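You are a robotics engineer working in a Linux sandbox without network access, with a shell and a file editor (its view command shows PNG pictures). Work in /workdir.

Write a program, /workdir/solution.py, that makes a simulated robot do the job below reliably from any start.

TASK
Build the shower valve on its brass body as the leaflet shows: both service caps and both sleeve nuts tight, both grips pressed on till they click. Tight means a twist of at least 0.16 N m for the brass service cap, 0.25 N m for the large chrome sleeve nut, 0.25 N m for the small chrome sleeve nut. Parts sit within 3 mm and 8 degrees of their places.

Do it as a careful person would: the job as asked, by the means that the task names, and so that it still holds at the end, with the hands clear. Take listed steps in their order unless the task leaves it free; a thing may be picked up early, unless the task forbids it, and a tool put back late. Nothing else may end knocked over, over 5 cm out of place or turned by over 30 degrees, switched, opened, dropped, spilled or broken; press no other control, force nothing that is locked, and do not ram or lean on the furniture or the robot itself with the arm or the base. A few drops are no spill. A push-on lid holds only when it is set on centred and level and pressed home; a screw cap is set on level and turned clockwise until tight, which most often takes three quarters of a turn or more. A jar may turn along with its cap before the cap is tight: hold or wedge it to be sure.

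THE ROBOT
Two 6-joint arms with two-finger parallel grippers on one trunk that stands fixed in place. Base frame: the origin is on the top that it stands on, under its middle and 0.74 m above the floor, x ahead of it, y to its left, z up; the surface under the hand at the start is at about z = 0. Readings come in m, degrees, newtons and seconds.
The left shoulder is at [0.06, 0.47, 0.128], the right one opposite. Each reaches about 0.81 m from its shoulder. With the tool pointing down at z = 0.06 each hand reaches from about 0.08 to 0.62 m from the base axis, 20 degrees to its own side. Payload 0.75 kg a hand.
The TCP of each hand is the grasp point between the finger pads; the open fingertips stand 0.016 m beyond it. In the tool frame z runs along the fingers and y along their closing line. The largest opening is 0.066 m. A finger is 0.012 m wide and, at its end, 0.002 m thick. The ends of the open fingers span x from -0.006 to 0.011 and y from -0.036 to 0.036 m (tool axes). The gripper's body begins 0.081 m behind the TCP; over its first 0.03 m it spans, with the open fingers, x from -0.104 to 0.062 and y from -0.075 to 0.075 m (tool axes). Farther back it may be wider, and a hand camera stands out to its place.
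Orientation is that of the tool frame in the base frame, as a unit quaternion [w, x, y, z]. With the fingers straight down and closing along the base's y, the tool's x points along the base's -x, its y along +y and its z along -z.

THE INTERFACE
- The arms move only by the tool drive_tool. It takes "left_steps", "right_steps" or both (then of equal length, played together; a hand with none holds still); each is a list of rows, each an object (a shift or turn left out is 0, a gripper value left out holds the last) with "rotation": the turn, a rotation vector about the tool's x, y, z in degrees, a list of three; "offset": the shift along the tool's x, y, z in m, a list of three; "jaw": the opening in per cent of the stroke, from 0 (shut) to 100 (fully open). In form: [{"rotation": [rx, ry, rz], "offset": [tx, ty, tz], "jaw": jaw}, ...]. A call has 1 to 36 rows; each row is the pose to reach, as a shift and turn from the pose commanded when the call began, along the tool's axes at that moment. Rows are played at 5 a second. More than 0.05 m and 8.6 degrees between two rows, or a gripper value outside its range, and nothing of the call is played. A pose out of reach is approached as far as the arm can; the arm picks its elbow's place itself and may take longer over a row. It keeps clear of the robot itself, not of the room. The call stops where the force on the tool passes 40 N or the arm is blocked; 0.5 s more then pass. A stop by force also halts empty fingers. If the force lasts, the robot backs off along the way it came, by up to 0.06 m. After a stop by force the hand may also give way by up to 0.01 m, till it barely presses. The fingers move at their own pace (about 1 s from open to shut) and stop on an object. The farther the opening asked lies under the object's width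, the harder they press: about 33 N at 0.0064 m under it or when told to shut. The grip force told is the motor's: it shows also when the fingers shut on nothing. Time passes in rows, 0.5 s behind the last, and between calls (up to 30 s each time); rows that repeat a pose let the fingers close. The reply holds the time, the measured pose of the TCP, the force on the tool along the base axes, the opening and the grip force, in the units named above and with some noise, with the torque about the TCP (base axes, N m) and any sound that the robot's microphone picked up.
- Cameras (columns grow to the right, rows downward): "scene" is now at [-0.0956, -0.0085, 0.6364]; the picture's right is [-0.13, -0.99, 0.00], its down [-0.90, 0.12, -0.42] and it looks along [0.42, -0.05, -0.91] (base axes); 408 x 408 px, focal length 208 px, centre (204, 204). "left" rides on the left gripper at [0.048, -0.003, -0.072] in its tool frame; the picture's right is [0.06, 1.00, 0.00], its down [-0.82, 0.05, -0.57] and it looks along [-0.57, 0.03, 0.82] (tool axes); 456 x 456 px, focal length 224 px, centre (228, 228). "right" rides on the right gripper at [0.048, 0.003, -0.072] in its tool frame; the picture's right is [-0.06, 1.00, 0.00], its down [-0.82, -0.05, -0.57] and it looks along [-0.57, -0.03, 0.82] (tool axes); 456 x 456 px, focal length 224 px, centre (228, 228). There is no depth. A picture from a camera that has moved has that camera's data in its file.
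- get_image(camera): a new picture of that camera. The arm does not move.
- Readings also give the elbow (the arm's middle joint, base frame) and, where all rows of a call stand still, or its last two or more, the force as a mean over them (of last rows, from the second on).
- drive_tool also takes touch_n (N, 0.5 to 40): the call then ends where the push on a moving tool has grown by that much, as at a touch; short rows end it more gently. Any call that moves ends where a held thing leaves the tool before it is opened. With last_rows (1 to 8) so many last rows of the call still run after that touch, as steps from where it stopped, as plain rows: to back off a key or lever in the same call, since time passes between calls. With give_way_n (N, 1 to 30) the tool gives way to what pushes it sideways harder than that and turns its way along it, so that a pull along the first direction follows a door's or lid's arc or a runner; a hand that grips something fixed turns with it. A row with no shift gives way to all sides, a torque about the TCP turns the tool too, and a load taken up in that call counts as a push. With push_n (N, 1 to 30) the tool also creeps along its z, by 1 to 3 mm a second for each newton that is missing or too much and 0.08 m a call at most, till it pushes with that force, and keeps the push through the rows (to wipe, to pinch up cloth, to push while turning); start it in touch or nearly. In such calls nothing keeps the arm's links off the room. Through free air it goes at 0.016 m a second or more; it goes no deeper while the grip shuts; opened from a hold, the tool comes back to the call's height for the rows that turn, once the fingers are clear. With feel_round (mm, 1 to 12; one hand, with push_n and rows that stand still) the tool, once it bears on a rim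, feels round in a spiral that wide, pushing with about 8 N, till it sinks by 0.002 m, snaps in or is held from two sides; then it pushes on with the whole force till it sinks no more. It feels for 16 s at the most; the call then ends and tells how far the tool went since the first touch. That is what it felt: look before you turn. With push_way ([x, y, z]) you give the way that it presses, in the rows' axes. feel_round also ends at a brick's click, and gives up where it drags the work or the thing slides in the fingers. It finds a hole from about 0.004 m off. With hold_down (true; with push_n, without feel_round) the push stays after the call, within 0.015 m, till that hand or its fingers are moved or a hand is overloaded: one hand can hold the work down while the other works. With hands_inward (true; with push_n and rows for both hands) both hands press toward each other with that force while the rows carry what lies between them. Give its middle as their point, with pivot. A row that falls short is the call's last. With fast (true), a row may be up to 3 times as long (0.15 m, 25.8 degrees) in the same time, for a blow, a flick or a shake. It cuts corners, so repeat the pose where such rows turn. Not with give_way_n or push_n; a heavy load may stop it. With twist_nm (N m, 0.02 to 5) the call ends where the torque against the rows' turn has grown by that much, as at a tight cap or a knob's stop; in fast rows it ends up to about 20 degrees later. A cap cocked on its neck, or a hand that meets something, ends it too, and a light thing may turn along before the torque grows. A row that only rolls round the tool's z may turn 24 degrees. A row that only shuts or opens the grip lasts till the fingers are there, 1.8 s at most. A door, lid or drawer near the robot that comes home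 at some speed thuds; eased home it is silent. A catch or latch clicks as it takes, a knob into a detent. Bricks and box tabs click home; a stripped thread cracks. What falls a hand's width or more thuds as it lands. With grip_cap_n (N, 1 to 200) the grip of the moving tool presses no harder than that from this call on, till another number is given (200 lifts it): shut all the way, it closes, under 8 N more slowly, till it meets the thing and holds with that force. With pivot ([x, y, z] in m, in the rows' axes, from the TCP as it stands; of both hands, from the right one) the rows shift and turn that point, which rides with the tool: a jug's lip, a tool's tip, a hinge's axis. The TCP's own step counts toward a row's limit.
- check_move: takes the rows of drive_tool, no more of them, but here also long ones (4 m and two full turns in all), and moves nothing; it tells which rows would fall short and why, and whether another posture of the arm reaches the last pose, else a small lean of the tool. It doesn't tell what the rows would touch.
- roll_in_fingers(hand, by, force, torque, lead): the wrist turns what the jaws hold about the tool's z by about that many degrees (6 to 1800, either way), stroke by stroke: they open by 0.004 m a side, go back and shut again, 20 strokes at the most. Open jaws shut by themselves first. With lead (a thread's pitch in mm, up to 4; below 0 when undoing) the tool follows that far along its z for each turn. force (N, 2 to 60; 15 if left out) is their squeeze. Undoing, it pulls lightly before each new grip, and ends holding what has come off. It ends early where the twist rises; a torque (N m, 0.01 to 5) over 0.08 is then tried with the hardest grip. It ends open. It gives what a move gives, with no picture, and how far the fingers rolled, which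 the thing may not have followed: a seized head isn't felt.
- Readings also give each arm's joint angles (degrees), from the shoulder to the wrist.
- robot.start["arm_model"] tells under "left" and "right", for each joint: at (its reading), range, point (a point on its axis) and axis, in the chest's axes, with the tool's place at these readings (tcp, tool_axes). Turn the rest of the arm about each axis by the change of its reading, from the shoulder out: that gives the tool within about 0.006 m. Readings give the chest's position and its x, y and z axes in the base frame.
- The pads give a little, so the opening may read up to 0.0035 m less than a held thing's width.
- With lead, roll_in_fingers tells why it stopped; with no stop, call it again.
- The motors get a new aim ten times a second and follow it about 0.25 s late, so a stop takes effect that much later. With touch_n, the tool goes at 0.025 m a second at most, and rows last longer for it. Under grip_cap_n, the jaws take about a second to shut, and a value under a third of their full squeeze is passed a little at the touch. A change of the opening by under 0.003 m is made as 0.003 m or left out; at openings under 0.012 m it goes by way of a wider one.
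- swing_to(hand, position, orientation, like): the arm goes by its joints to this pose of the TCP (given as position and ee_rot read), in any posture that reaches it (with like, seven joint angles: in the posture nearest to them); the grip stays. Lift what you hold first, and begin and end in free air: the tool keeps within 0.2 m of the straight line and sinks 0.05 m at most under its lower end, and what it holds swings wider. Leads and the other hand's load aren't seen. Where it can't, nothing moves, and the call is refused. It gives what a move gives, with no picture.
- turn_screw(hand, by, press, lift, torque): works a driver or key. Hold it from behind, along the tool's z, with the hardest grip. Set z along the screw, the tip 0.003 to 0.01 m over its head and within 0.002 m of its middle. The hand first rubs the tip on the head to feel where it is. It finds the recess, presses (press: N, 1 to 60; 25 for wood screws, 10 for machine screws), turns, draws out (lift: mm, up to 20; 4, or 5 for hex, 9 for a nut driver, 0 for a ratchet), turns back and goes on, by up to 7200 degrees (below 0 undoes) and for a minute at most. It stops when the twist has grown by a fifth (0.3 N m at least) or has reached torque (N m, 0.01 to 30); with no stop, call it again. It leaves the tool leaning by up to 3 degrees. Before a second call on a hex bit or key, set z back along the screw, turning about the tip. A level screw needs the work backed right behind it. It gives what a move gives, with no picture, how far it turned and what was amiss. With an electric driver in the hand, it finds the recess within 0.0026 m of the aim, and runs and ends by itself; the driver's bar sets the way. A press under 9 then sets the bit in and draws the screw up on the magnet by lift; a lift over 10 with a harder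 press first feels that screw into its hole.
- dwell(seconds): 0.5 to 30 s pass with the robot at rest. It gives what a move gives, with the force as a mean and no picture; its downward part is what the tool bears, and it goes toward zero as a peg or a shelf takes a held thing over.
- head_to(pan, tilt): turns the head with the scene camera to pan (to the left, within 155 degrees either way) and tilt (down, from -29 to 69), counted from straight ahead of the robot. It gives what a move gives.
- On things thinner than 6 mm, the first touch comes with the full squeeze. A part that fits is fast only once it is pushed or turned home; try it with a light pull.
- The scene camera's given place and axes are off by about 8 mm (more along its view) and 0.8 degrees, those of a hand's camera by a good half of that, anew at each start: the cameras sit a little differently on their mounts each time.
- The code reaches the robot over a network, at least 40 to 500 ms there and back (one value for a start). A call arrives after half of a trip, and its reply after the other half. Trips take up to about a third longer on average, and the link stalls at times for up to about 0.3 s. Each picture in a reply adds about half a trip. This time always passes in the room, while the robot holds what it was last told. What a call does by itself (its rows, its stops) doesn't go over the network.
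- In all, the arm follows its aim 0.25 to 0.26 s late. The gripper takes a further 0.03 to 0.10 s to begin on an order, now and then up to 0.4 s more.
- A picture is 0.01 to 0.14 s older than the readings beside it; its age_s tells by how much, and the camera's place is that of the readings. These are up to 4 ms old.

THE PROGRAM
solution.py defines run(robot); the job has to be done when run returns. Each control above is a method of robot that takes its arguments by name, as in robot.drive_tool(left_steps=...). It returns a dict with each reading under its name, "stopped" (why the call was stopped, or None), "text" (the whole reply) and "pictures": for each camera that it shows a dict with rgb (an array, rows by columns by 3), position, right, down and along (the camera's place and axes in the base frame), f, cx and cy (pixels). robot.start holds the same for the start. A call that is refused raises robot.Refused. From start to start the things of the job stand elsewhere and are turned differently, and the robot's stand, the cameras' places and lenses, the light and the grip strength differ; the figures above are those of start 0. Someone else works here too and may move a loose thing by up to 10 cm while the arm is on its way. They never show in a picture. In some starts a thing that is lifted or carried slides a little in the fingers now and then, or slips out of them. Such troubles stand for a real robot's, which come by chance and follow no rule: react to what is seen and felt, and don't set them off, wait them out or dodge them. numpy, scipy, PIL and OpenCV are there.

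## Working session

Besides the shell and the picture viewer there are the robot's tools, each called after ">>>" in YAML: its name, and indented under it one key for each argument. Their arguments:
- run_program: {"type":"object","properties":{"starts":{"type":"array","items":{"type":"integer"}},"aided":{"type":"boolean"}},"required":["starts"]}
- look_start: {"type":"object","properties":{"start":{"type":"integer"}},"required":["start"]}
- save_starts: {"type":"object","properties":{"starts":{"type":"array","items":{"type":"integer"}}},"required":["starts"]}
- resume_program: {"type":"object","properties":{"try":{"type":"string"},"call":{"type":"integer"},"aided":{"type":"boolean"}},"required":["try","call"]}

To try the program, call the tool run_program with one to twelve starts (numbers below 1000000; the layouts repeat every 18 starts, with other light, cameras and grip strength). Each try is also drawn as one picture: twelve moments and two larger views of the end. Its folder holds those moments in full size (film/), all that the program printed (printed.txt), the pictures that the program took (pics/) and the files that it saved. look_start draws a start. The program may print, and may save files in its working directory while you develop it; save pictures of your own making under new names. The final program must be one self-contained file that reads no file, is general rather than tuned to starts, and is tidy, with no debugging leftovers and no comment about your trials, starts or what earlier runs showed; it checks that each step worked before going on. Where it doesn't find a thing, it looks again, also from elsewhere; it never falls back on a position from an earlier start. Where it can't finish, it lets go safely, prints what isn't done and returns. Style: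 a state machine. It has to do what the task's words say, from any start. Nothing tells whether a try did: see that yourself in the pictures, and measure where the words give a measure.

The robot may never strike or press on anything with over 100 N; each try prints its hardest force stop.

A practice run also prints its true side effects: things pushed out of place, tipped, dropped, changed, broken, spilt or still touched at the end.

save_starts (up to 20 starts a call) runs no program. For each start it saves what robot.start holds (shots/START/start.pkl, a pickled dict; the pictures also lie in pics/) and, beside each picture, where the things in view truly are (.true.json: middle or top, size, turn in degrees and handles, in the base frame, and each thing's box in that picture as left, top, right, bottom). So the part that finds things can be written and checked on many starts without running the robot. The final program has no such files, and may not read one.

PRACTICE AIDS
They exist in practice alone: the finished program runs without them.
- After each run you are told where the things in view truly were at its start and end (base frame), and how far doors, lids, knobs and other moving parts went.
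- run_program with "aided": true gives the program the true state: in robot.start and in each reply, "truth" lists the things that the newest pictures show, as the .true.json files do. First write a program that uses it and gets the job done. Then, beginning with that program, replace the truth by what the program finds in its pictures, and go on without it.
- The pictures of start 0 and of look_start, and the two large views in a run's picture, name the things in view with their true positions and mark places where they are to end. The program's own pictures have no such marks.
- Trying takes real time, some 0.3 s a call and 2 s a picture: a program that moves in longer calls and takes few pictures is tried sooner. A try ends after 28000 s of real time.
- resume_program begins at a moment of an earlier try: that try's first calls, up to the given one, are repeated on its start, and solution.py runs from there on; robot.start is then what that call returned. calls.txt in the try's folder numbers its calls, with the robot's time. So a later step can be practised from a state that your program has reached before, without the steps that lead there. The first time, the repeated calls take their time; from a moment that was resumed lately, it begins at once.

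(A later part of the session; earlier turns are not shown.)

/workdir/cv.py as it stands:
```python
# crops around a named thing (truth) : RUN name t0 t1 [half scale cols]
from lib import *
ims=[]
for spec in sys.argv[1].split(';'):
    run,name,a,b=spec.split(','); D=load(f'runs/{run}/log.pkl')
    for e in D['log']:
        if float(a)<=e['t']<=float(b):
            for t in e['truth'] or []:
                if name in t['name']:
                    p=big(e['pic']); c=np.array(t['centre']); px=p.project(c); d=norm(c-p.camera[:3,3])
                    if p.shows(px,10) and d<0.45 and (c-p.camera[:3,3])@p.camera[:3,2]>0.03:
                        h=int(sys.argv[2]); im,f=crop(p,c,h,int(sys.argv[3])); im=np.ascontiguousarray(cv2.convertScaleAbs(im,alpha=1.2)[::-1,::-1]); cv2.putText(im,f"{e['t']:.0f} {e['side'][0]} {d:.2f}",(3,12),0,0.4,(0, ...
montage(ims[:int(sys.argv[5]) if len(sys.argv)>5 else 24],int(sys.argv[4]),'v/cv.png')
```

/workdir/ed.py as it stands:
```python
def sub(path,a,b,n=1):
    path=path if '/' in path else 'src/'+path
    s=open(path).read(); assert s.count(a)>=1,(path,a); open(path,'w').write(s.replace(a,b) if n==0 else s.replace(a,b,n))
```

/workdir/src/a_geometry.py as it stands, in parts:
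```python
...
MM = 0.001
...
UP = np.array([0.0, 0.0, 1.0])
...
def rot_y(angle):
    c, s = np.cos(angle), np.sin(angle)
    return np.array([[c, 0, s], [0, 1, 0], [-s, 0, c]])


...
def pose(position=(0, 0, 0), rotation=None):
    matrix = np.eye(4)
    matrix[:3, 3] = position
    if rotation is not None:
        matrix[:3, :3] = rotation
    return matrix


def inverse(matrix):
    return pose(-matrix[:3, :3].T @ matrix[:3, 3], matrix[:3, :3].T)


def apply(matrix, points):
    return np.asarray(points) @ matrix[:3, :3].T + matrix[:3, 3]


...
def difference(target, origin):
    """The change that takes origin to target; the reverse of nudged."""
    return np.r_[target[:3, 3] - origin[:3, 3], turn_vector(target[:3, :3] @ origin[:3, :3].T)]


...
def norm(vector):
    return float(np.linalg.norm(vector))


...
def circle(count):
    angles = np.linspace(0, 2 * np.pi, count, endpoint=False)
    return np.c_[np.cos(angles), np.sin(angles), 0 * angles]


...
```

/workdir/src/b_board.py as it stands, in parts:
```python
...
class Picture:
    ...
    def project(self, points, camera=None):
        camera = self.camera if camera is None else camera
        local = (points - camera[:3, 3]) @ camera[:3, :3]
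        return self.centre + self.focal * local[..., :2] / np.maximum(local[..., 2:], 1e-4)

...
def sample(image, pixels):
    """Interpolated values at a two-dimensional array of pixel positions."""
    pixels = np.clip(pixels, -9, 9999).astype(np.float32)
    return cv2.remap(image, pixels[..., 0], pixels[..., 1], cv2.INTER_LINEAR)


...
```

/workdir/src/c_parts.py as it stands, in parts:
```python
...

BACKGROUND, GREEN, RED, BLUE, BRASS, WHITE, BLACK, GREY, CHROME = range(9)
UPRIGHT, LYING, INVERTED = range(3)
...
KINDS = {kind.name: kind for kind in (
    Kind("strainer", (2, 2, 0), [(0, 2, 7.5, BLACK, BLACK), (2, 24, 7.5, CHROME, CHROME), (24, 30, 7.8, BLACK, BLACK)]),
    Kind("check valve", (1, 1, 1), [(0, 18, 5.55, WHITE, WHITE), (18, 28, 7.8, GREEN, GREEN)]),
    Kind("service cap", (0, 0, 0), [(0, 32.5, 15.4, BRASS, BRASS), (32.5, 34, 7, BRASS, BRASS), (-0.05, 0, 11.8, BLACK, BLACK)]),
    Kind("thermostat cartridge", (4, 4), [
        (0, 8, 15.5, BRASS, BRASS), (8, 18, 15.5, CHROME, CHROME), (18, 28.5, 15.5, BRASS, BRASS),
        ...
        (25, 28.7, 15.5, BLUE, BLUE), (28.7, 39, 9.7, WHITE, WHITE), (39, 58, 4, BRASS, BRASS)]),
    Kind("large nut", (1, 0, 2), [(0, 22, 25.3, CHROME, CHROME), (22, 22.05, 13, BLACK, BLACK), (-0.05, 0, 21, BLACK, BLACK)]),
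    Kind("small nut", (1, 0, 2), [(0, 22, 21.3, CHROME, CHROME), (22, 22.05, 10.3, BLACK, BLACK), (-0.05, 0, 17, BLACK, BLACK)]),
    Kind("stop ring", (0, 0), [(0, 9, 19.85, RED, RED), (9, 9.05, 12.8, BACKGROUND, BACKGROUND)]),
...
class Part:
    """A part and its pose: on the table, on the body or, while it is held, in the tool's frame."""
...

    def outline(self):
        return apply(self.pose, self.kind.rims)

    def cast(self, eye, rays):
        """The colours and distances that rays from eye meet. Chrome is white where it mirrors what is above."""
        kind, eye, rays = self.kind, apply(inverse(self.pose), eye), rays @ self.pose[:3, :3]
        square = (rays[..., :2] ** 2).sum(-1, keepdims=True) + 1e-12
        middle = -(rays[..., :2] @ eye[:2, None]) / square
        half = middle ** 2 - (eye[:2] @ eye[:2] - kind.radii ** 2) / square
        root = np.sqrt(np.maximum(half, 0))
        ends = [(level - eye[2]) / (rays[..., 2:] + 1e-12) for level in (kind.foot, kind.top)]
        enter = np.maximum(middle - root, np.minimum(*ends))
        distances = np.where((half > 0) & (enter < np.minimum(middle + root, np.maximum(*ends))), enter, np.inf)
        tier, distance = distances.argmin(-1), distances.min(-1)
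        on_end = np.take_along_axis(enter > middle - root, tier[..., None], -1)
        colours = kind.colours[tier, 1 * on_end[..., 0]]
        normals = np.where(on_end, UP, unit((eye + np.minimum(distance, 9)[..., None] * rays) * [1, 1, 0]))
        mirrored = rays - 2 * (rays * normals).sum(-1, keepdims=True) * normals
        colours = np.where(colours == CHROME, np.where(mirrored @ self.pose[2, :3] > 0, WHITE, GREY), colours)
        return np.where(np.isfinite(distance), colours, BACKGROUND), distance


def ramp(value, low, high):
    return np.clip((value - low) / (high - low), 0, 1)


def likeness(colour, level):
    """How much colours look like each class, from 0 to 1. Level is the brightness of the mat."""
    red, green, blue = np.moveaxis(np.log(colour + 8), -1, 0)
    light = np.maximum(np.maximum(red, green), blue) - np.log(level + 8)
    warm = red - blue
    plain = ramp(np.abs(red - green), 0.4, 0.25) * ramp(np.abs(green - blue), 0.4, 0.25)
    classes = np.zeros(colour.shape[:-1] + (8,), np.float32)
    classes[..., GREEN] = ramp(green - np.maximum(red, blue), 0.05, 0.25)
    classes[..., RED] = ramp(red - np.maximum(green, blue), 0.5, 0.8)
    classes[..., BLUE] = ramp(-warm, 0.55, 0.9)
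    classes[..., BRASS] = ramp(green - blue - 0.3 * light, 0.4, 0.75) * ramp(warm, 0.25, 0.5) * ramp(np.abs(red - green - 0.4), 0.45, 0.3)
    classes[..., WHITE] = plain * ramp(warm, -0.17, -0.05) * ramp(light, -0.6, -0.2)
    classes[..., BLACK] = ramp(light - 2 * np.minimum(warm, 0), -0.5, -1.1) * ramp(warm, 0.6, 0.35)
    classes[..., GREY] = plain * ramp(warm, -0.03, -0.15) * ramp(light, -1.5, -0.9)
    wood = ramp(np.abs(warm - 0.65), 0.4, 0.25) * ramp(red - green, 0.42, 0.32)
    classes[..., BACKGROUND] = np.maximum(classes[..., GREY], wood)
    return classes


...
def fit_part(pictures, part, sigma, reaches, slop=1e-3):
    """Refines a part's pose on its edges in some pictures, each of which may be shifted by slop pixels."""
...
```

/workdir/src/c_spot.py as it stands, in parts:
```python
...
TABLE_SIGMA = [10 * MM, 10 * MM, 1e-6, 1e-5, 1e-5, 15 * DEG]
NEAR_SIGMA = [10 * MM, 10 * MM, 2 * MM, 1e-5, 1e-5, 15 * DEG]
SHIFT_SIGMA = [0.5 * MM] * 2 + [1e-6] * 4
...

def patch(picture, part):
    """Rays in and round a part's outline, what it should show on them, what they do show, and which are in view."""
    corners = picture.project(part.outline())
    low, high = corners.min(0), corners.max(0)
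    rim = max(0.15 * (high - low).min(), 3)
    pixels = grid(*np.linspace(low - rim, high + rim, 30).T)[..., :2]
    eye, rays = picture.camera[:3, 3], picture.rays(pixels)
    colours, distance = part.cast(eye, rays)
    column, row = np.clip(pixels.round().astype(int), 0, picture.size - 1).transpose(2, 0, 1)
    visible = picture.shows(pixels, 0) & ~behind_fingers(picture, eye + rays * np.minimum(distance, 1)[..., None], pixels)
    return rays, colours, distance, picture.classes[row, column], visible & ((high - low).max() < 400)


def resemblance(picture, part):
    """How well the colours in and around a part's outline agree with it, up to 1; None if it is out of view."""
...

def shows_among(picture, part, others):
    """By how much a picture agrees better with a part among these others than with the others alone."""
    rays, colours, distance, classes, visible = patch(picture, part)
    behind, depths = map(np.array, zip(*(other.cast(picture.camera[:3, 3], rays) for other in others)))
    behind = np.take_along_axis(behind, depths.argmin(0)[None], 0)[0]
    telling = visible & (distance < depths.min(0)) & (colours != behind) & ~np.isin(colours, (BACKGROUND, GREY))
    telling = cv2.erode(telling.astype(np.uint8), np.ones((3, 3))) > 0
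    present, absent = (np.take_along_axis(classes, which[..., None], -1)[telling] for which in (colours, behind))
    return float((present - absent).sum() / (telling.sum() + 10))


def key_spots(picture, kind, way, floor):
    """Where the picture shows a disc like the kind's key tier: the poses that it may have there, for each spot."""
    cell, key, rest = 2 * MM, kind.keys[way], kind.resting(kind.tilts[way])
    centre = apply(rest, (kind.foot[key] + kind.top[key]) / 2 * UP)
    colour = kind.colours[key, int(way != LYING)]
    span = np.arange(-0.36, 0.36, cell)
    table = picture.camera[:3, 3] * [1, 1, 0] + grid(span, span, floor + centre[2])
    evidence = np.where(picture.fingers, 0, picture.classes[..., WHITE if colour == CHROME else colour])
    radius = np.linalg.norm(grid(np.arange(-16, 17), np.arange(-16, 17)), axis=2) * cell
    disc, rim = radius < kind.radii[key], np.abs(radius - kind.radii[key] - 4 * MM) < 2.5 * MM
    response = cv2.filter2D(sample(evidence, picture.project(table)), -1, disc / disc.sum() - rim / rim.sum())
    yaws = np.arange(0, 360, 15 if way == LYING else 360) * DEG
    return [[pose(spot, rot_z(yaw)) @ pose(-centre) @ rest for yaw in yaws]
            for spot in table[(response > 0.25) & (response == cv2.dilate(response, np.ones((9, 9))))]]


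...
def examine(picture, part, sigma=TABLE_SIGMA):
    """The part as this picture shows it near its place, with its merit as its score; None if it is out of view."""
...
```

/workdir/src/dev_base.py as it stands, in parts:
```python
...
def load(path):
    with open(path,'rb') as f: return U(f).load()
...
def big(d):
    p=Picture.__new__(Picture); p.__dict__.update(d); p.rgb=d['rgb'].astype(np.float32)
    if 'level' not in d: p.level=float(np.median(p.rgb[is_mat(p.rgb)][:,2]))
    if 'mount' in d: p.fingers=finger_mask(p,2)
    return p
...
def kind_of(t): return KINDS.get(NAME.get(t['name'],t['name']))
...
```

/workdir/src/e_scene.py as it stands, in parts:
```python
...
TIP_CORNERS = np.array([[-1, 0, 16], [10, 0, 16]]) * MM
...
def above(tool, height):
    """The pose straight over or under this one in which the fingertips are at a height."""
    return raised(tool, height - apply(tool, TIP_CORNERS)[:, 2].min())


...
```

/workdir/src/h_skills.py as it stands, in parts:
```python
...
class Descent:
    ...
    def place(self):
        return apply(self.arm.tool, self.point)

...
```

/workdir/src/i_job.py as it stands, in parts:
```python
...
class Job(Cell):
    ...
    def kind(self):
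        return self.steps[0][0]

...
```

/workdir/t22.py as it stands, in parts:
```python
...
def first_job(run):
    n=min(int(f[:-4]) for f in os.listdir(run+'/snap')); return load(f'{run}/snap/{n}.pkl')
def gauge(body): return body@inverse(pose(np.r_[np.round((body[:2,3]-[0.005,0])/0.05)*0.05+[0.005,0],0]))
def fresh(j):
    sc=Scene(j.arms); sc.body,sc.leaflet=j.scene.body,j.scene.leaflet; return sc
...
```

View /workdir/v/a.png

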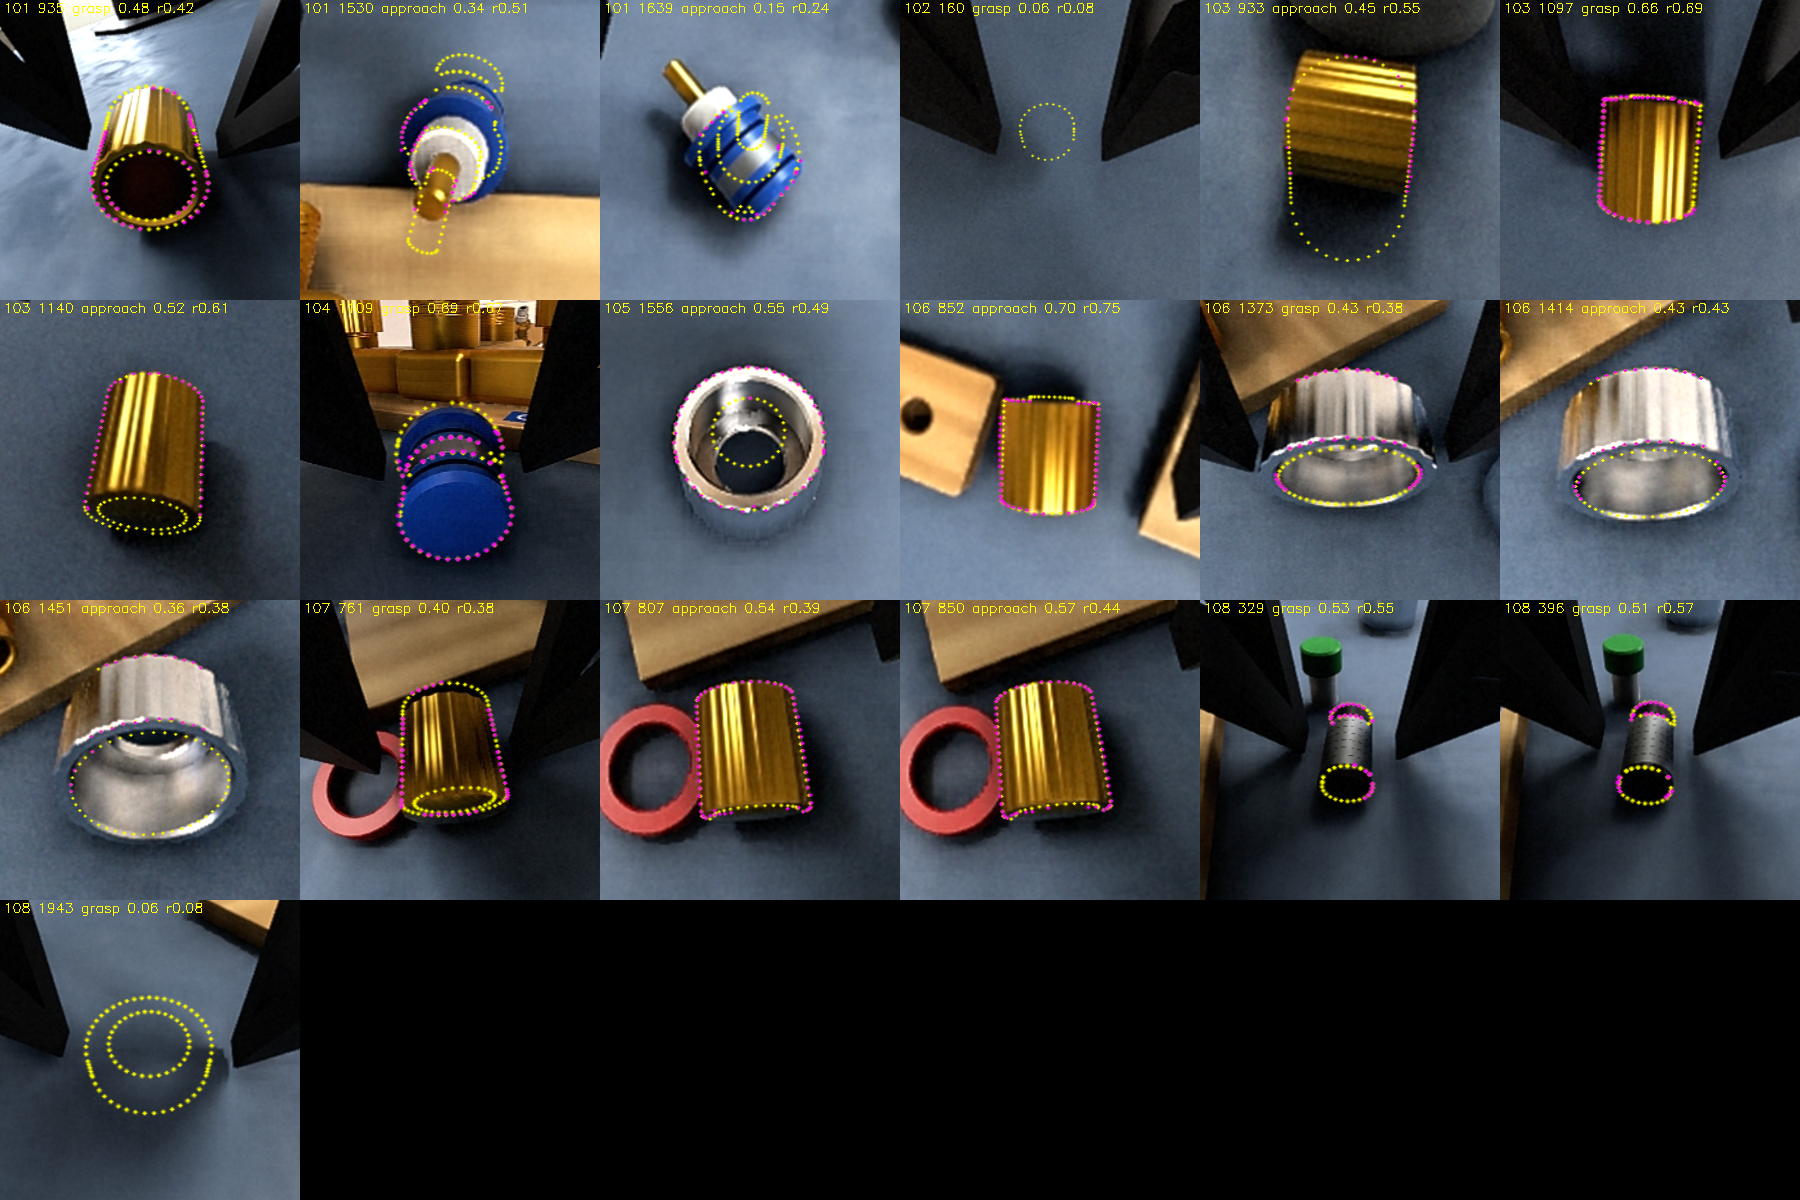

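```bash
cd /workdir && cat > t35.py <<'E'
# colours of both ends of lying parts
from t22 import *
for spec in sys.argv[1:]:
    run,a,b=spec.split(','); D=load('runs/'+run+'/log.pkl'); ref=None; out={1:[],-1:[]}
    for e in D['log']:
        if float(a)<=e['t']<=float(b) and e['part'] is not None:
            p=big(e['pic']); k=KINDS[e['kind']]; part=Part(k,e['part'])
            if part.way!=LYING: continue
            s=examine(p,part,NEAR_SIGMA)
            if not s or s.score<0.33: continue
            ax=s.pose[:3,2]; ref=ax if ref is None else ref
            eye=apply(inverse(s.pose),p.camera[:3,3]); end=k.height if eye[2]>k.height else 0
            cosv=abs(eye[2]-end)/norm(eye-end*UP)
            if 0<eye[2]<k.height or cosv<0.3: continue
            pts=np.vstack([r*k.radius*circle(12) for r in (0.15,0.3,0.45)])+end*UP
            c=sample(p.rgb,p.project(apply(s.pose,pts))[None])[0]; l=np.log(c+8); cl=likeness(c,p.level).mean(0)
            out[int(np.sign(ax@ref)*(1 if end else -1))].append(f"{np.median(l.max(1))-np.log(p.level+8):.1f}/{np.median(l[:,0]-l[:,2]):.1f}")
    print(spec,k.name); print('   A',' '.join(out[1][:14])); print('   B',' '.join(out[-1][:14]))
E
python3 t35.py 027_start101,830,860 027_start101,880,1010 027_start103,950,1029 027_start103,1040,1220 027_start106,838,908 027_start107,735,944 027_start107,950,1024 027_start106,1350,1900 027_start106,1930,2047 027_start105,1402,1428 027_start105,1610,1685 027_start108,300,468 027_start102,240,350; python3 cv.py "027_start105,small,1430,1602" 36 4 8 16
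```

```text
027_start101,830,860 service cap
   A -2.4/0.2
   B 
027_start101,880,1010 service cap
   A -2.2/0.3 -2.1/0.3 -2.4/0.1 -1.8/0.8 -2.3/0.2 -2.0/0.5 -2.4/0.2
   B -0.8/1.0 -0.8/1.2 -0.8/1.1 -0.8/1.3
027_start103,950,1029 service cap
   A 
   B -1.3/1.0 -0.9/1.1 -0.7/1.5 -0.9/1.2 -0.7/1.5 -0.9/1.2 -0.7/1.5 -1.0/1.2
027_start103,1040,1220 service cap
   A -1.5/0.5 -1.2/0.6 -1.6/0.6 -1.2/0.7 -1.6/0.6 -1.2/0.7 -1.4/0.7 -1.2/0.7
   B -1.3/1.0 -2.3/0.1 -0.8/1.1 -2.0/0.3 -1.3/1.0 -2.1/0.1 -0.8/1.3 -1.9/0.3
027_start106,838,908 service cap
   A -1.7/0.9
   B -1.2/1.2 -1.2/1.0
027_start107,735,944 service cap
   A -2.1/0.2 -1.8/0.6 -2.0/0.2 -2.1/0.2 -2.0/0.3
   B -1.5/0.7 -1.5/0.8 -1.5/0.9 -1.5/0.9
027_start107,950,1024 service cap
   A -2.4/0.2
   B -0.9/1.3
027_start106,1350,1900 large nut
   A -0.2/-0.0 -0.2/0.0 -0.0/-0.0 -0.2/0.1 -0.0/-0.0 -0.2/0.1 -0.1/-0.0 -0.2/0.0 -0.2/0.1 -0.2/0.1 0.0/0.0 -0.1/0.0 -0.1/-0.0 -0.0/-0.0
   B -0.0/0.1 -0.1/0.1 -0.3/0.1 -0.0/0.1 -0.1/0.1 -0.3/0.1 0.3/0.1 -0.1/0.1 -0.3/0.1 -0.3/0.1 0.0/0.1 -0.3/0.1 -0.0/0.1 -0.2/0.1
027_start106,1930,2047 large nut
   A -0.2/0.1 -0.2/0.1
   B 0.1/0.1 0.0/0.1 -0.2/0.2 0.3/0.1
027_start105,1402,1428 small nut
   A 
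   B 
027_start105,1610,1685 small nut
   A 0.0/0.1
   B -0.2/0.1
027_start108,300,468 strainer
   A -2.4/0.0 -2.3/0.0
   B -2.4/-0.1 -2.1/-0.2 -1.7/-0.3 -2.3/-0.1 -2.3/-0.1 -2.4/-0.1
027_start102,240,350 strainer
   A -2.4/-0.0 -2.1/0.0
   B -2.0/-0.0 -2.0/-0.0
```

View /workdir/v/cv.png

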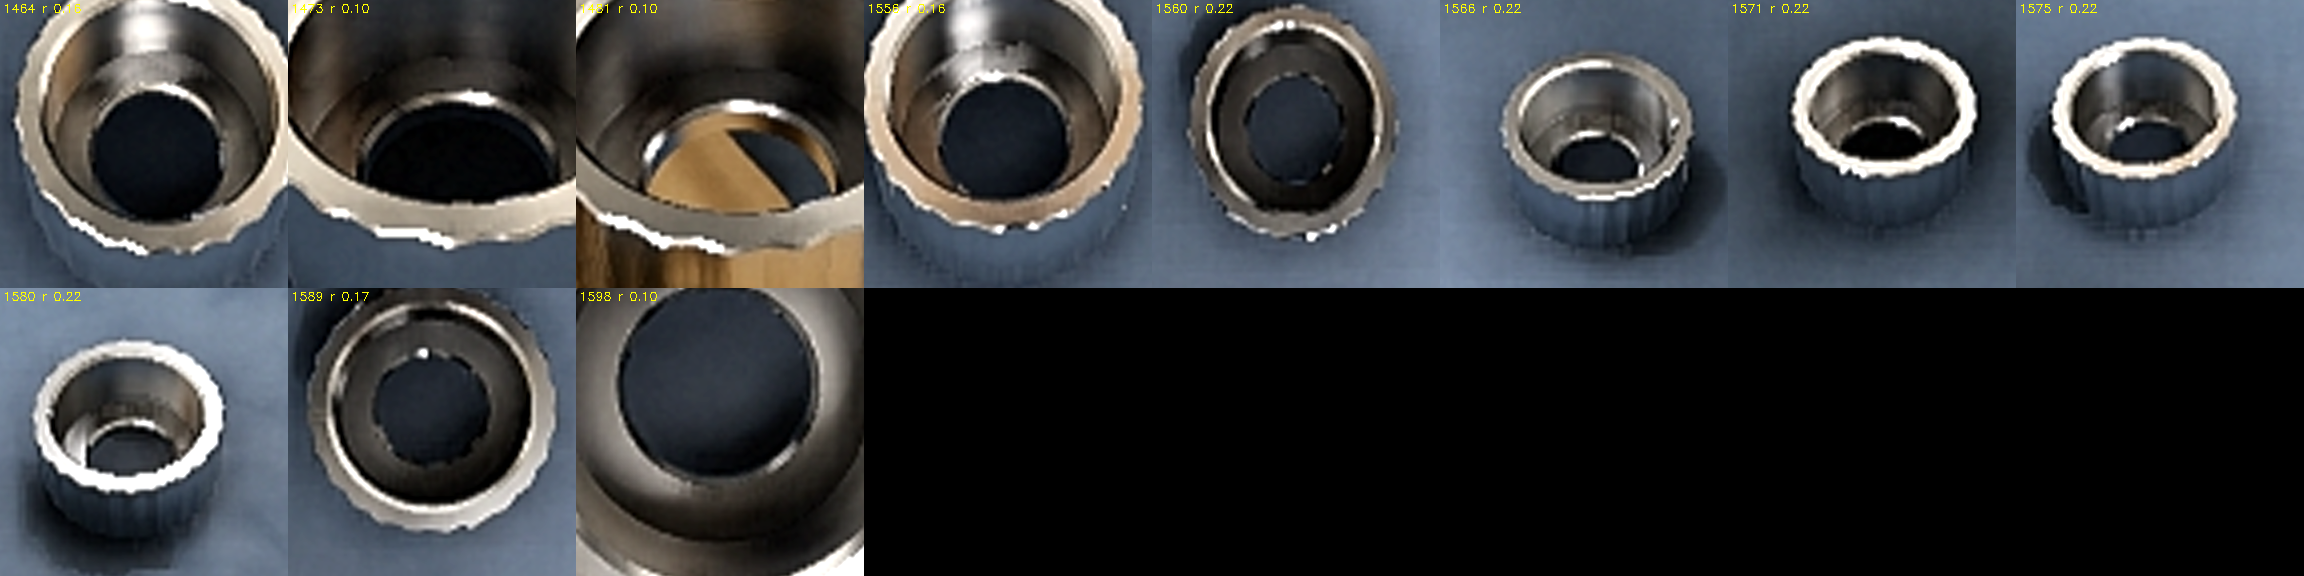

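```bash
cd /workdir && python3 - <<'E'
from ed import sub
sub('c_parts.py','BACKGROUND, GREEN, RED, BLUE, BRASS, WHITE, BLACK, GREY, CHROME = range(9)','BACKGROUND, GREEN, RED, BLUE, BRASS, WHITE, BLACK, GREY, CHROME, HOLLOW = range(10)')
sub('c_parts.py','(22, 22.05, 13, BLACK, BLACK), (-0.05, 0, 21, BLACK, BLACK)','(22, 22.05, 13, HOLLOW, HOLLOW), (-0.05, 0, 21, HOLLOW, HOLLOW)')
sub('c_parts.py','(22, 22.05, 10.3, BLACK, BLACK), (-0.05, 0, 17, BLACK, BLACK)','(22, 22.05, 10.3, HOLLOW, HOLLOW), (-0.05, 0, 17, HOLLOW, HOLLOW)')
sub('c_parts.py','''        """The colours and distances that rays from eye meet. Chrome is white where it mirrors what is above."""
''','''        """The colours and distances that rays from eye meet.

        Chrome is white where it mirrors what is above, and a chrome bore is bright where light passes through it.
        """
''')
sub('c_parts.py','''        return np.where(np.isfinite(distance), colours, BACKGROUND), distance
''','''        colours = np.where(colours == HOLLOW, WHITE if self.way == LYING else BLACK, colours)
        return np.where(np.isfinite(distance), colours, BACKGROUND), distance
''')
sub('c_spot.py','evidence = np.where(picture.fingers, 0, picture.classes[..., WHITE if colour == CHROME else colour])','evidence = np.where(picture.fingers, 0, picture.classes[..., {CHROME: WHITE, HOLLOW: BLACK}.get(colour, colour)])')
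sub('c_parts.py','''    def outline(self):''','''    def flipped(self):
        """The part the other way round in the same place."""
        return Part(self.kind, self.pose @ pose(self.kind.height * UP, rot_y(np.pi)))

    def outline(self):''')
sub('c_spot.py','def patch(picture, part):','def patch(picture, part, count=30):')
sub('c_spot.py','high + rim, 30).T','high + rim, count).T')
sub('c_spot.py','''def shows_among(picture, part, others):
    """By how much a picture agrees better with a part among these others than with the others alone."""
    rays, colours, distance, classes, visible = patch(picture, part)
    behind, depths = map(np.array, zip(*(other.cast(picture.camera[:3, 3], rays) for other in others)))
    behind = np.take_along_axis(behind, depths.argmin(0)[None], 0)[0]
    telling = visible & (distance < depths.min(0)) & (colours != behind) & ~np.isin(colours, (BACKGROUND, GREY))
    telling = cv2.erode(telling.astype(np.uint8), np.ones((3, 3))) > 0
    present, absent = (np.take_along_axis(classes, which[..., None], -1)[telling] for which in (colours, behind))
    return float((present - absent).sum() / (telling.sum() + 10))
''','''def better_by(classes, first, second, where):
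    """By how much a patch agrees better with the first colours than with the second, where they differ."""
    telling = cv2.erode((where & (first != second)).astype(np.uint8), np.ones((3, 3))) > 0
    first, second = (np.take_along_axis(classes, colours[..., None], -1)[telling] for colours in (first, second))
    return float((first - second).sum() / (telling.sum() + 10))


def shows_among(picture, part, others):
    """By how much a picture agrees better with a part among these others than with the others alone."""
    rays, colours, distance, classes, visible = patch(picture, part)
    behind, depths = map(np.array, zip(*(other.cast(picture.camera[:3, 3], rays) for other in others)))
    behind = np.take_along_axis(behind, depths.argmin(0)[None], 0)[0]
    return better_by(classes, colours, behind, visible & (distance < depths.min(0)) & ~np.isin(colours, (BACKGROUND, GREY)))


def right_way_round(picture, part):
    """By how much a picture agrees better with a part than with the same part flipped."""
    rays, colours, _, classes, visible = patch(picture, part, 64)
    return better_by(classes, colours, part.flipped().cast(picture.camera[:3, 3], rays)[0], visible)
''')
E
cat > t36.py <<'E'
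# flip test on every five-view study in the logs
from t22 import *
def studies(run):
    D=load(run+'/log.pkl'); L=D['log']; i=0
    while i<len(L):
        if L[i]['tag'] in('choose','search'):
            j=i
            while j<len(L) and j<i+5 and L[j]['tag']==L[i]['tag']: j+=1
            yield L[i:j],(L[j] if j<len(L) else None); i=j
        else: i+=1
if __name__=='__main__':
  for run in sorted(glob.glob('runs/'+sys.argv[1])):
    j=first_job(run); sc=fresh(j); W=gauge(sc.body); seen=[]
    for E,nxt in studies(run):
        if nxt is None or nxt['tag']!='approach' or len(E)<4: continue
        k=KINDS[nxt['kind']]; part=Part(k,nxt['part'])
        T=[t for e in E for t in e['truth'] if kind_of(t) is k and norm(apply(W,t['centre'])-part.middle)<0.015]
        ps=[big(e['pic']) for e in E]; ps=[p for p in ps if norm(p.camera[:3,3]-part.middle)<0.3 and resemblance(p,part) is not None]
        if not T or len(ps)<3 or (part.way==0 and T[0]['tilt']<5): continue
        if sum(norm(c-part.middle)<0.01 for c in seen)>1: continue
        seen.append(part.middle)
        out=[]
        for h in (part,part.flipped()):
            h=Part(k,fit_part(ps,h,TABLE_SIGMA,(6,4,3,2),1.5)); S=[examine(p,h,SHIFT_SIGMA) for p in ps]
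            ax=h.pose[:3,2]; out.append(f"yaw{np.degrees(np.arctan2(ax[1],ax[0])):5.0f} m{np.mean([s.score for s in S]):.2f} f{np.mean([right_way_round(p,s) for p,s in zip(ps,S)]):5.2f}")
        print(run[-3:],f"{E[0]['t']:5.0f} {k.name[:10]:10} w{part.way} true t{T[0]['tilt']:3} y{T[0]['yaw']:5.0f} |",' | '.join(out))
E
python3 t36.py '027_*'
```

```text
100   395 check valv w1 true t 83 y   47 | yaw  131 m0.74 f 0.84 | yaw  -40 m0.13 f-0.82
101   281 strainer   w1 true t 90 y  -41 | yaw   49 m0.76 f 0.73 | yaw -131 m0.42 f-0.06
101   810 service ca w1 true t 90 y  -91 | yaw   -1 m0.71 f-0.39 | yaw  179 m0.78 f 0.31
101   886 service ca w1 true t 90 y  -90 | yaw  180 m0.74 f 0.41 | yaw   -0 m0.68 f-0.38
101   948 service ca w1 true t 90 y  -90 | yaw -180 m0.75 f 0.48 | yaw    0 m0.67 f-0.41
101  1488 flow cartr w1 true t 52 y  -11 | yaw  178 m0.26 f 0.48 | yaw   -4 m0.10 f-0.40
101  1537 flow cartr w1 true t 52 y  -11 | yaw  177 m0.35 f 0.47 | yaw   -5 m0.12 f-0.35
101  1644 flow cartr w1 true t 83 y   54 | yaw  -31 m0.65 f 0.69 | yaw  149 m0.15 f-0.33
102   190 strainer   w1 true t 90 y   52 | yaw  141 m0.68 f 0.56 | yaw  -37 m0.40 f-0.21
102   559 check valv w1 true t 83 y   91 | yaw  177 m0.80 f 0.87 | yaw   -4 m0.14 f-0.79
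102  1012 thermostat w1 true t 82 y   58 | yaw  151 m0.67 f 0.72 | yaw  -27 m0.18 f-0.39
103   398 check valv w1 true t 83 y -117 | yaw  -27 m0.75 f 0.85 | yaw  150 m0.13 f-0.82
103   467 check valv w1 true t 83 y  -97 | yaw   -9 m0.78 f 0.90 | yaw  173 m0.12 f-0.90
103  1058 service ca w1 true t 90 y   80 | yaw   -9 m0.72 f 0.08 | yaw  171 m0.71 f-0.09
103  1196 service ca w1 true t 90 y   80 | yaw  170 m0.67 f-0.15 | yaw  -10 m0.66 f 0.06
104   261 strainer   w1 true t 90 y -126 | yaw  -37 m0.53 f 0.49 | yaw  140 m0.31 f-0.36
104  1052 flow cartr w1 true t 83 y  119 | yaw   31 m0.64 f 0.70 | yaw -149 m0.13 f-0.33
104  1119 flow cartr w1 true t 83 y  119 | yaw   31 m0.64 f 0.70 | yaw -149 m0.13 f-0.32
104  1192 flow cartr w1 true t 83 y  171 | yaw   82 m0.67 f 0.76 | yaw  -97 m0.15 f-0.33
105   286 strainer   w1 true t 90 y -104 | yaw  166 m0.67 f 0.55 | yaw  -13 m0.44 f 0.10
105   524 check valv w1 true t 83 y  149 | yaw   58 m0.85 f 0.91 | yaw -121 m0.29 f 0.10
105   960 thermostat w1 true t 82 y  110 | yaw -161 m0.72 f 0.71 | yaw   19 m0.22 f-0.23
105  1383 small nut  w1 true t 90 y  -37 | yaw   53 m0.65 f-0.44 | yaw -127 m0.70 f 0.44
105  1560 small nut  w2 true t180 y  121 | yaw  -16 m0.62 f 0.23 | yaw  165 m0.52 f-0.24
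105  1636 small nut  w1 true t 90 y  -80 | yaw -170 m0.82 f 0.40 | yaw   11 m0.68 f-0.41
105  1696 small nut  w1 true t 90 y  -80 | yaw -170 m0.80 f 0.46 | yaw   10 m0.66 f-0.46
106   421 check valv w1 true t 83 y  158 | yaw -113 m0.80 f 0.89 | yaw   68 m0.15 f-0.78
106   494 check valv w1 true t 83 y  -98 | yaw   -9 m0.79 f 0.91 | yaw  172 m0.13 f-0.91
106   818 service ca w1 true t 90 y  -72 | yaw   17 m0.64 f-0.04 | yaw -163 m0.66 f-0.06
106   858 service ca w1 true t 90 y  -72 | yaw   18 m0.63 f-0.09 | yaw -162 m0.66 f-0.06
106  1330 large nut  w1 true t 90 y  -36 | yaw   54 m0.68 f 0.24 | yaw -122 m0.53 f-0.09
106  1381 large nut  w1 true t 90 y  -36 | yaw   55 m0.66 f 0.25 | yaw -126 m0.59 f-0.23
106  1957 large nut  w1 true t 90 y   81 | yaw  169 m0.70 f 0.49 | yaw   -9 m0.61 f-0.52
106  2001 large nut  w1 true t 90 y   81 | yaw  170 m0.74 f 0.52 | yaw   -9 m0.63 f-0.50
106  2080 large nut  w1 true t 90 y  -90 | yaw   -0 m0.70 f 0.36 | yaw  180 m0.62 f-0.37
107   254 strainer   w1 true t 90 y   66 | yaw  156 m0.57 f 0.51 | yaw  -24 m0.38 f-0.08
107   715 service ca w1 true t 90 y -103 | yaw  166 m0.63 f-0.14 | yaw  -13 m0.63 f 0.12
107   772 service ca w1 true t 90 y -103 | yaw  167 m0.62 f-0.13 | yaw  -13 m0.62 f 0.15
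107   978 service ca w1 true t 90 y   70 | yaw  160 m0.73 f 0.30 | yaw  -19 m0.68 f-0.33
107  1054 service ca w1 true t 90 y -100 | yaw   -9 m0.71 f 0.07 | yaw  171 m0.69 f-0.10
107  1375 flow cartr w1 true t 83 y  -67 | yaw -144 m0.75 f 0.79 | yaw   35 m0.16 f-0.40
108   280 strainer   w1 true t 90 y  161 | yaw -109 m0.71 f 0.57 | yaw   70 m0.52 f-0.42
108   347 strainer   w1 true t 90 y  161 | yaw -110 m0.72 f 0.55 | yaw   70 m0.55 f-0.48
108   498 strainer   w1 true t 90 y  -89 | yaw    0 m0.70 f 0.67 | yaw  179 m0.48 f-0.68
108   736 check valv w1 true t 83 y   40 | yaw  -71 m0.81 f 0.88 | yaw  108 m0.26 f 0.18
108  1248 thermostat w1 true t 82 y -129 | yaw  -41 m0.67 f 0.66 | yaw  132 m0.19 f-0.27
108  1719 small nut  w1 true t 90 y -175 | yaw   95 m0.70 f 0.43 | yaw  -85 m0.58 f-0.43
```

```bash
cd /workdir && python3 t25.py runs/026_start* runs/027_start10[1-5] | cut -c1-150 && python3 - <<'E'
from ed import sub
sub('c_parts.py','''    classes[..., BRASS] = ramp(green - blue - 0.3 * light, 0.4, 0.75) * ramp(warm, 0.25, 0.5) * ramp(np.abs(red - green - 0.4), 0.45, 0.3)
''','''    classes[..., BRASS] = (ramp(green - blue - 0.3 * light, 0.4, 0.75) * ramp(warm, 0.25, 0.5)
                           * ramp(np.abs(red - green - 0.4), 0.45, 0.3) * (1 - dark))
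''')
sub('c_parts.py','''ramp(light - 2 * np.minimum(warm, 0), -0.5, -1.1) * ramp(warm, 0.6, 0.35)''','''ramp(light - 2 * np.minimum(warm, 0), -0.5, -1.1) * np.maximum(ramp(warm, 0.6, 0.35), dark)''')
sub('c_parts.py','''    warm = red - blue
''','''    warm, dark = red - blue, ramp(light, -1.4, -2.0)
''')
E
python3 t25.py runs/026_start* runs/027_start10[1-5] | cut -c1-150; python3 t36.py '027_*' | grep service; python3 t22.py runs/026_start16 runs/026_start7 runs/025_start13 | cut -c1-260
```

```text
absent check valve -0.52
absent check valve -0.7
absent check valve -0.71
absent check valve -0.68
absent check valve -0.51
absent check valve -0.57
absent service cap -0.12
absent service cap 0.05
absent service cap -0.75
absent service cap -0.7
absent service cap -0.01
absent service cap -0.77
absent flow cartridge -0.14
absent flow cartridge -0.09
absent flow cartridge 0.01
absent flow cartridge -0.09
absent flow cartridge -0.12
absent flow cartridge -0.03
absent check valve -0.44
absent check valve -0.79
absent check valve -0.76
absent check valve -0.23
absent check valve -0.73
absent check valve -0.73
absent check valve -0.57
absent check valve -0.74
absent check valve -0.69
absent check valve -0.53
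absent check valve -0.57
absent check valve -0.71
absent strainer 0.0
absent strainer 0.0
absent strainer -0.48
absent strainer -0.42
absent strainer -0.22
absent strainer -0.18
absent flow grip -0.88
absent flow grip -0.84
absent flow grip -0.12
absent flow grip -0.88
absent flow grip -0.88
absent flow grip -0.83
strainer               31 present [0.   0.29 0.66] dz [-3.  -3.  -1.5  0.   1.5] absent [0. 0. 0.]
check valve            20 present [0.83 0.91 0.96] dz [-1.5  0.   1.5  1.5  1.5] absent [-0.3  0.   0. ]
thermostat cartridge   18 present [0.74 0.76 0.86] dz [-3.  -3.  -1.5  3.   3. ] absent [0.   0.24 0.43]
flow cartridge         18 present [0.77 0.81 0.84] dz [-1.5 -1.5  0.   3.   4.5] absent [-0.16  0.    0.07]
service cap            19 present [0.76 0.84 0.92] dz [-6.5 -5.3  1.   2.5  4. ] absent [-0.07  0.    0.05]
large nut              9 present [0.59 0.63 0.69] dz [2.5 3.7 4.  4.  4. ] absent [-0.44 -0.01  0.  ]
small nut              9 present [0.62 0.64 0.73] dz [-0.5 -0.5 -0.5  0.5  0.5] absent [-0.47  0.    0.  ]
stop ring              18 present [0.87 0.87 0.89] dz [-1.5   0.    2.25  4.5   4.5 ] absent [-0.3  -0.24 -0.23]
flow grip              9 present [0.71 0.75 0.87] dz [-2.5 -2.5 -1.   0.5  0.5] absent [0. 0. 0.]
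temperature grip       9 present [0.77 0.82 0.85] dz [0.  0.  1.5 3.  3. ] absent [-0.65 -0.48 -0.36]
absent check valve -0.53
absent check valve -0.77
absent check valve -0.75
absent check valve -0.73
absent check valve -0.52
absent check valve -0.57
absent service cap -0.19
absent service cap 0.05
absent service cap -0.76
absent service cap -0.7
absent service cap -0.02
absent service cap -0.8
absent flow cartridge -0.14
absent flow cartridge -0.14
absent flow cartridge 0.01
absent flow cartridge -0.09
absent flow cartridge -0.25
absent flow cartridge -0.07
absent check valve -0.44
absent check valve -0.8
absent check valve -0.77
absent check valve -0.24
absent check valve -0.74
absent check valve -0.75
absent check valve -0.57
absent check valve -0.78
absent check valve -0.72
absent check valve -0.54
absent check valve -0.58
absent check valve -0.71
absent strainer 0.0
absent strainer 0.0
absent strainer -0.48
absent strainer -0.42
absent strainer -0.22
absent strainer -0.18
absent flow grip -0.88
absent flow grip -0.84
absent flow grip -0.08
absent flow grip -0.88
absent flow grip -0.88
absent flow grip -0.83
strainer               31 present [0.  0.5 0.7] dz [-3.  -3.  -1.5  1.5  1.5] absent [0. 0. 0.]
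check valve            20 present [0.83 0.91 0.96] dz [-1.5  0.   1.5  1.5  1.5] absent [-0.31  0.    0.  ]
thermostat cartridge   18 present [0.72 0.75 0.86] dz [-3.  -3.  -1.5  3.   3. ] absent [0.   0.24 0.43]
flow cartridge         18 present [0.77 0.81 0.84] dz [-1.5 -1.5  0.   3.   4.5] absent [-0.23  0.    0.06]
service cap            19 present [0.76 0.84 0.92] dz [-6.5 -5.3  1.   2.5  4. ] absent [-0.08  0.    0.05]
large nut              9 present [0.59 0.63 0.69] dz [2.5 3.7 4.  4.  4. ] absent [-0.44 -0.01  0.01]
small nut              9 present [0.62 0.64 0.73] dz [-0.5 -0.5 -0.5  0.5  0.5] absent [-0.47  0.    0.  ]
stop ring              18 present [0.87 0.87 0.89] dz [-1.5   0.    2.25  4.5   4.5 ] absent [-0.3  -0.24 -0.23]
flow grip              9 present [0.72 0.78 0.87] dz [-2.5 -1.3 -1.   0.5  0.5] absent [0. 0. 0.]
temperature grip       9 present [0.77 0.82 0.85] dz [0.  0.  1.5 3.  3. ] absent [-0.65 -0.48 -0.36]
101   810 service ca w1 true t 90 y  -91 | yaw   -1 m0.70 f-0.42 | yaw  178 m0.78 f 0.45
101   886 service ca w1 true t 90 y  -90 | yaw  179 m0.75 f 0.49 | yaw   -0 m0.68 f-0.43
101   948 service ca w1 true t 90 y  -90 | yaw -180 m0.75 f 0.54 | yaw    0 m0.68 f-0.47
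103  1058 service ca w1 true t 90 y   80 | yaw  -10 m0.73 f 0.07 | yaw  171 m0.71 f-0.09
103  1196 service ca w1 true t 90 y   80 | yaw  170 m0.67 f-0.16 | yaw  -10 m0.70 f 0.11
106   818 service ca w1 true t 90 y  -72 | yaw   17 m0.67 f 0.03 | yaw -163 m0.66 f-0.12
106   858 service ca w1 true t 90 y  -72 | yaw   17 m0.66 f 0.01 | yaw -163 m0.67 f-0.14
107   715 service ca w1 true t 90 y -103 | yaw  166 m0.63 f-0.20 | yaw  -13 m0.64 f 0.22
107   772 service ca w1 true t 90 y -103 | yaw  167 m0.62 f-0.16 | yaw  -13 m0.63 f 0.23
107   978 service ca w1 true t 90 y   70 | yaw  160 m0.74 f 0.38 | yaw  -19 m0.68 f-0.35
107  1054 service ca w1 true t 90 y -100 | yaw   -9 m0.72 f 0.12 | yaw  171 m0.70 f-0.13
026_start16 14 13 7s temp0.84 smal0.79 larg0.75 flow0.71 serv0.70 flow0.67 stra0.66 stop0.63 chec0.60 chec0.57 stra0.55 serv0.54 ther0.48 | ['straine 0.26', 'straine 0.26']
026_start7 14 13 6s temp0.85 smal0.84 larg0.83 stra0.75 flow0.75 serv0.74 stra0.72 chec0.70 ther0.67 flow0.65 chec0.61 stop0.57 serv0.57 | ['straine 0.32']
025_start13 14 13 6s smal0.81 larg0.78 flow0.77 temp0.72 ther0.71 serv0.71 serv0.67 flow0.67 chec0.67 stra0.62 stop0.62 stra0.57 chec0.56 | ['straine 0.33', 'straine 0.28', 'straine 0.26']
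```

```bash
cd /workdir && cat > t37.py <<'E'
# grasps that ended off: the last moves before
from t22 import *
for run in sorted(glob.glob('runs/'+sys.argv[1])):
    ev=open(run+'/events.txt').read().split('\n'); ts=[(float(l.split('s ')[0]),l.split('#')[1].split()[0]) for l in ev if '!!' in l and 'mm off' in l]
    if not ts: continue
    D=load(run+'/log.pkl'); W=gauge(D['body'])
    for t,n in ts:
        m=[m for m in D['moves'] if m['t']<=t+0.6][-3:]; E=[e for e in D['log'] if e['t']<=t+0.6][-2:]; k=KINDS[E[-1]['kind']]; j=load(f'{run}/snap/{n}.pkl')
        before=Part(k,E[-1]['part']).middle; T=[min([apply(W,x['centre']) for x in e['truth'] if kind_of(x) is k] or [9*UP],key=lambda c:norm(c-before)) for e in E]
        print(run[-3:],t,k.name[:9],'way',j.part.way,'miss',*[(difference(x['tool'],x['target'])[:3]/MM).round(1) for x in m],'F',np.round(m[-1]['F']),'tips %.1f'%(apply(m[-1]['tool'],TIP_CORNERS)[:,2].min()/MM),'| seen shift',((j.part.middle-before)/MM).round(1),'true-before',((T[0]-before)/MM).round(1),'moved',((T[1]-T[0])/MM).round(1))
E
python3 t37.py '02[67]_*'
```

```text
t15 371.0 check val way 1 miss [ 0.4 -0.6  1.6] [-0.   0.6  0.4] [-0.5  0.8  4.2] F [-2.  9. 13.] tips 10.2 | seen shift [0. 0. 0.] true-before [-0.2 -0.2  1.2] moved [0. 0. 0.]
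t15 386.0 check val way 1 miss [-0.3  0.4 -0.3] [-0.5  0.3 -0.2] [-0.7  0.3  4.6] F [-2.  3. 12.] tips 10.6 | seen shift [0. 0. 0.] true-before [-0.3 -0.3  1.2] moved [0. 0. 0.]
t15 455.0 check val way 0 miss [ 0.3  1.1 -0.5] [-1.5 -1.  -0.6] [-2.8 -0.8 -2.1] F [-3.  0.  2.] tips 17.3 | seen shift [-0.3  0.2 -0. ] true-before [ 0.6 -0.2  0. ] moved [0. 0. 0.]
rt6 579.0 service c way 1 miss [-0.8  0.4 -0.2] [ 0.5 -0.4  1.5] [0.6 0.3 2.9] F [ 0.  2. 14.] tips 11.9 | seen shift [-0.7 -1.6 -2.4] true-before [-0.  -2.4 -1. ] moved [-2.  1.  0.]
rt6 937.0 flow cart way 0 miss [ 1.4 -0.8  0.1] [0.1 1.4 0.3] [-2.5  0.8 -0.3] F [0. 1. 4.] tips 30.2 | seen shift [ 0.4  0.  -0. ] true-before [ 0.2 -1.7  0. ] moved [0. 0. 0.]
101 1685.0 flow cart way 1 miss [-2.2 -0.4  3. ] [-1.6 -0.9  1. ] [-1.4  0.1  4.8] F [-2.  4. 11.] tips 16.3 | seen shift [ 0.4 -0.4  0.5] true-before [ 0.6 -0.6  0.8] moved [0. 0. 0.]
103 966.0 service c way 1 miss [ 0.8 -0.9  0.1] [0.4 0.2 2.2] [-0.6  2.   0.4] F [-0.  7.  8.] tips 7.3 | seen shift [-2.8 -0.9 -1.1] true-before [-0.8  0.5  0.4] moved [-1. -1.  0.]
103 983.0 service c way 1 miss [ 0.9 -0.3  1. ] [ 0.1  0.5 -1.9] [ 0.7 -1.   1.2] F [1. 1. 4.] tips 8.1 | seen shift [-2.7 -1.6 -1.1] true-before [-1.6  0.3  0.5] moved [-0. -2.  0.]
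103 1000.0 service c way 1 miss [0.1 0.7 0.4] [-0.8 -0.1  0.9] [-1.5 -0.6  0.3] F [1. 0. 3.] tips 8.8 | seen shift [-3.1 -0.2 -2.3] true-before [-3.5  1.7 -1.6] moved [-0. -1.  0.]
104 302.0 strainer way 1 miss [-1.7  0.5 -0.9] [-1.5  0.4 -1.2] [ 0.7 -0.6 -0.2] F [-5.  1.  3.] tips 2.9 | seen shift [-0.1  1.  -1.6] true-before [-0.6 -0.2  2. ] moved [0. 0. 0.]
104 1092.0 flow cart way 1 miss [0.4 0.4 0.4] [ 0.3 -0.5  0.3] [1.2 0.9 0.4] F [0. 1. 4.] tips 5.8 | seen shift [-1.9 -0.8  3.8] true-before [-2.8 -1.7  4.5] moved [0. 0. 0.]
105 1000.0 thermosta way 1 miss [-0.1  1.1  0.3] [0.8 0.1 0.8] [0.5 0.5 0.3] F [-0.  2.  4.] tips 10.6 | seen shift [-1.3 -0.5  2.5] true-before [-2.4 -0.6  2.5] moved [0. 0. 0.]
108 159.0 strainer way 0 miss [-1.4 -0.9  1.1] [-0.3  0.2 -0. ] [-0.6  2.  -3.2] F [-3. 10.  1.] tips 17.7 | seen shift [-0.2  0.6 -0. ] true-before [ 0.  -0.2  0. ] moved [0. 0. 0.]
```

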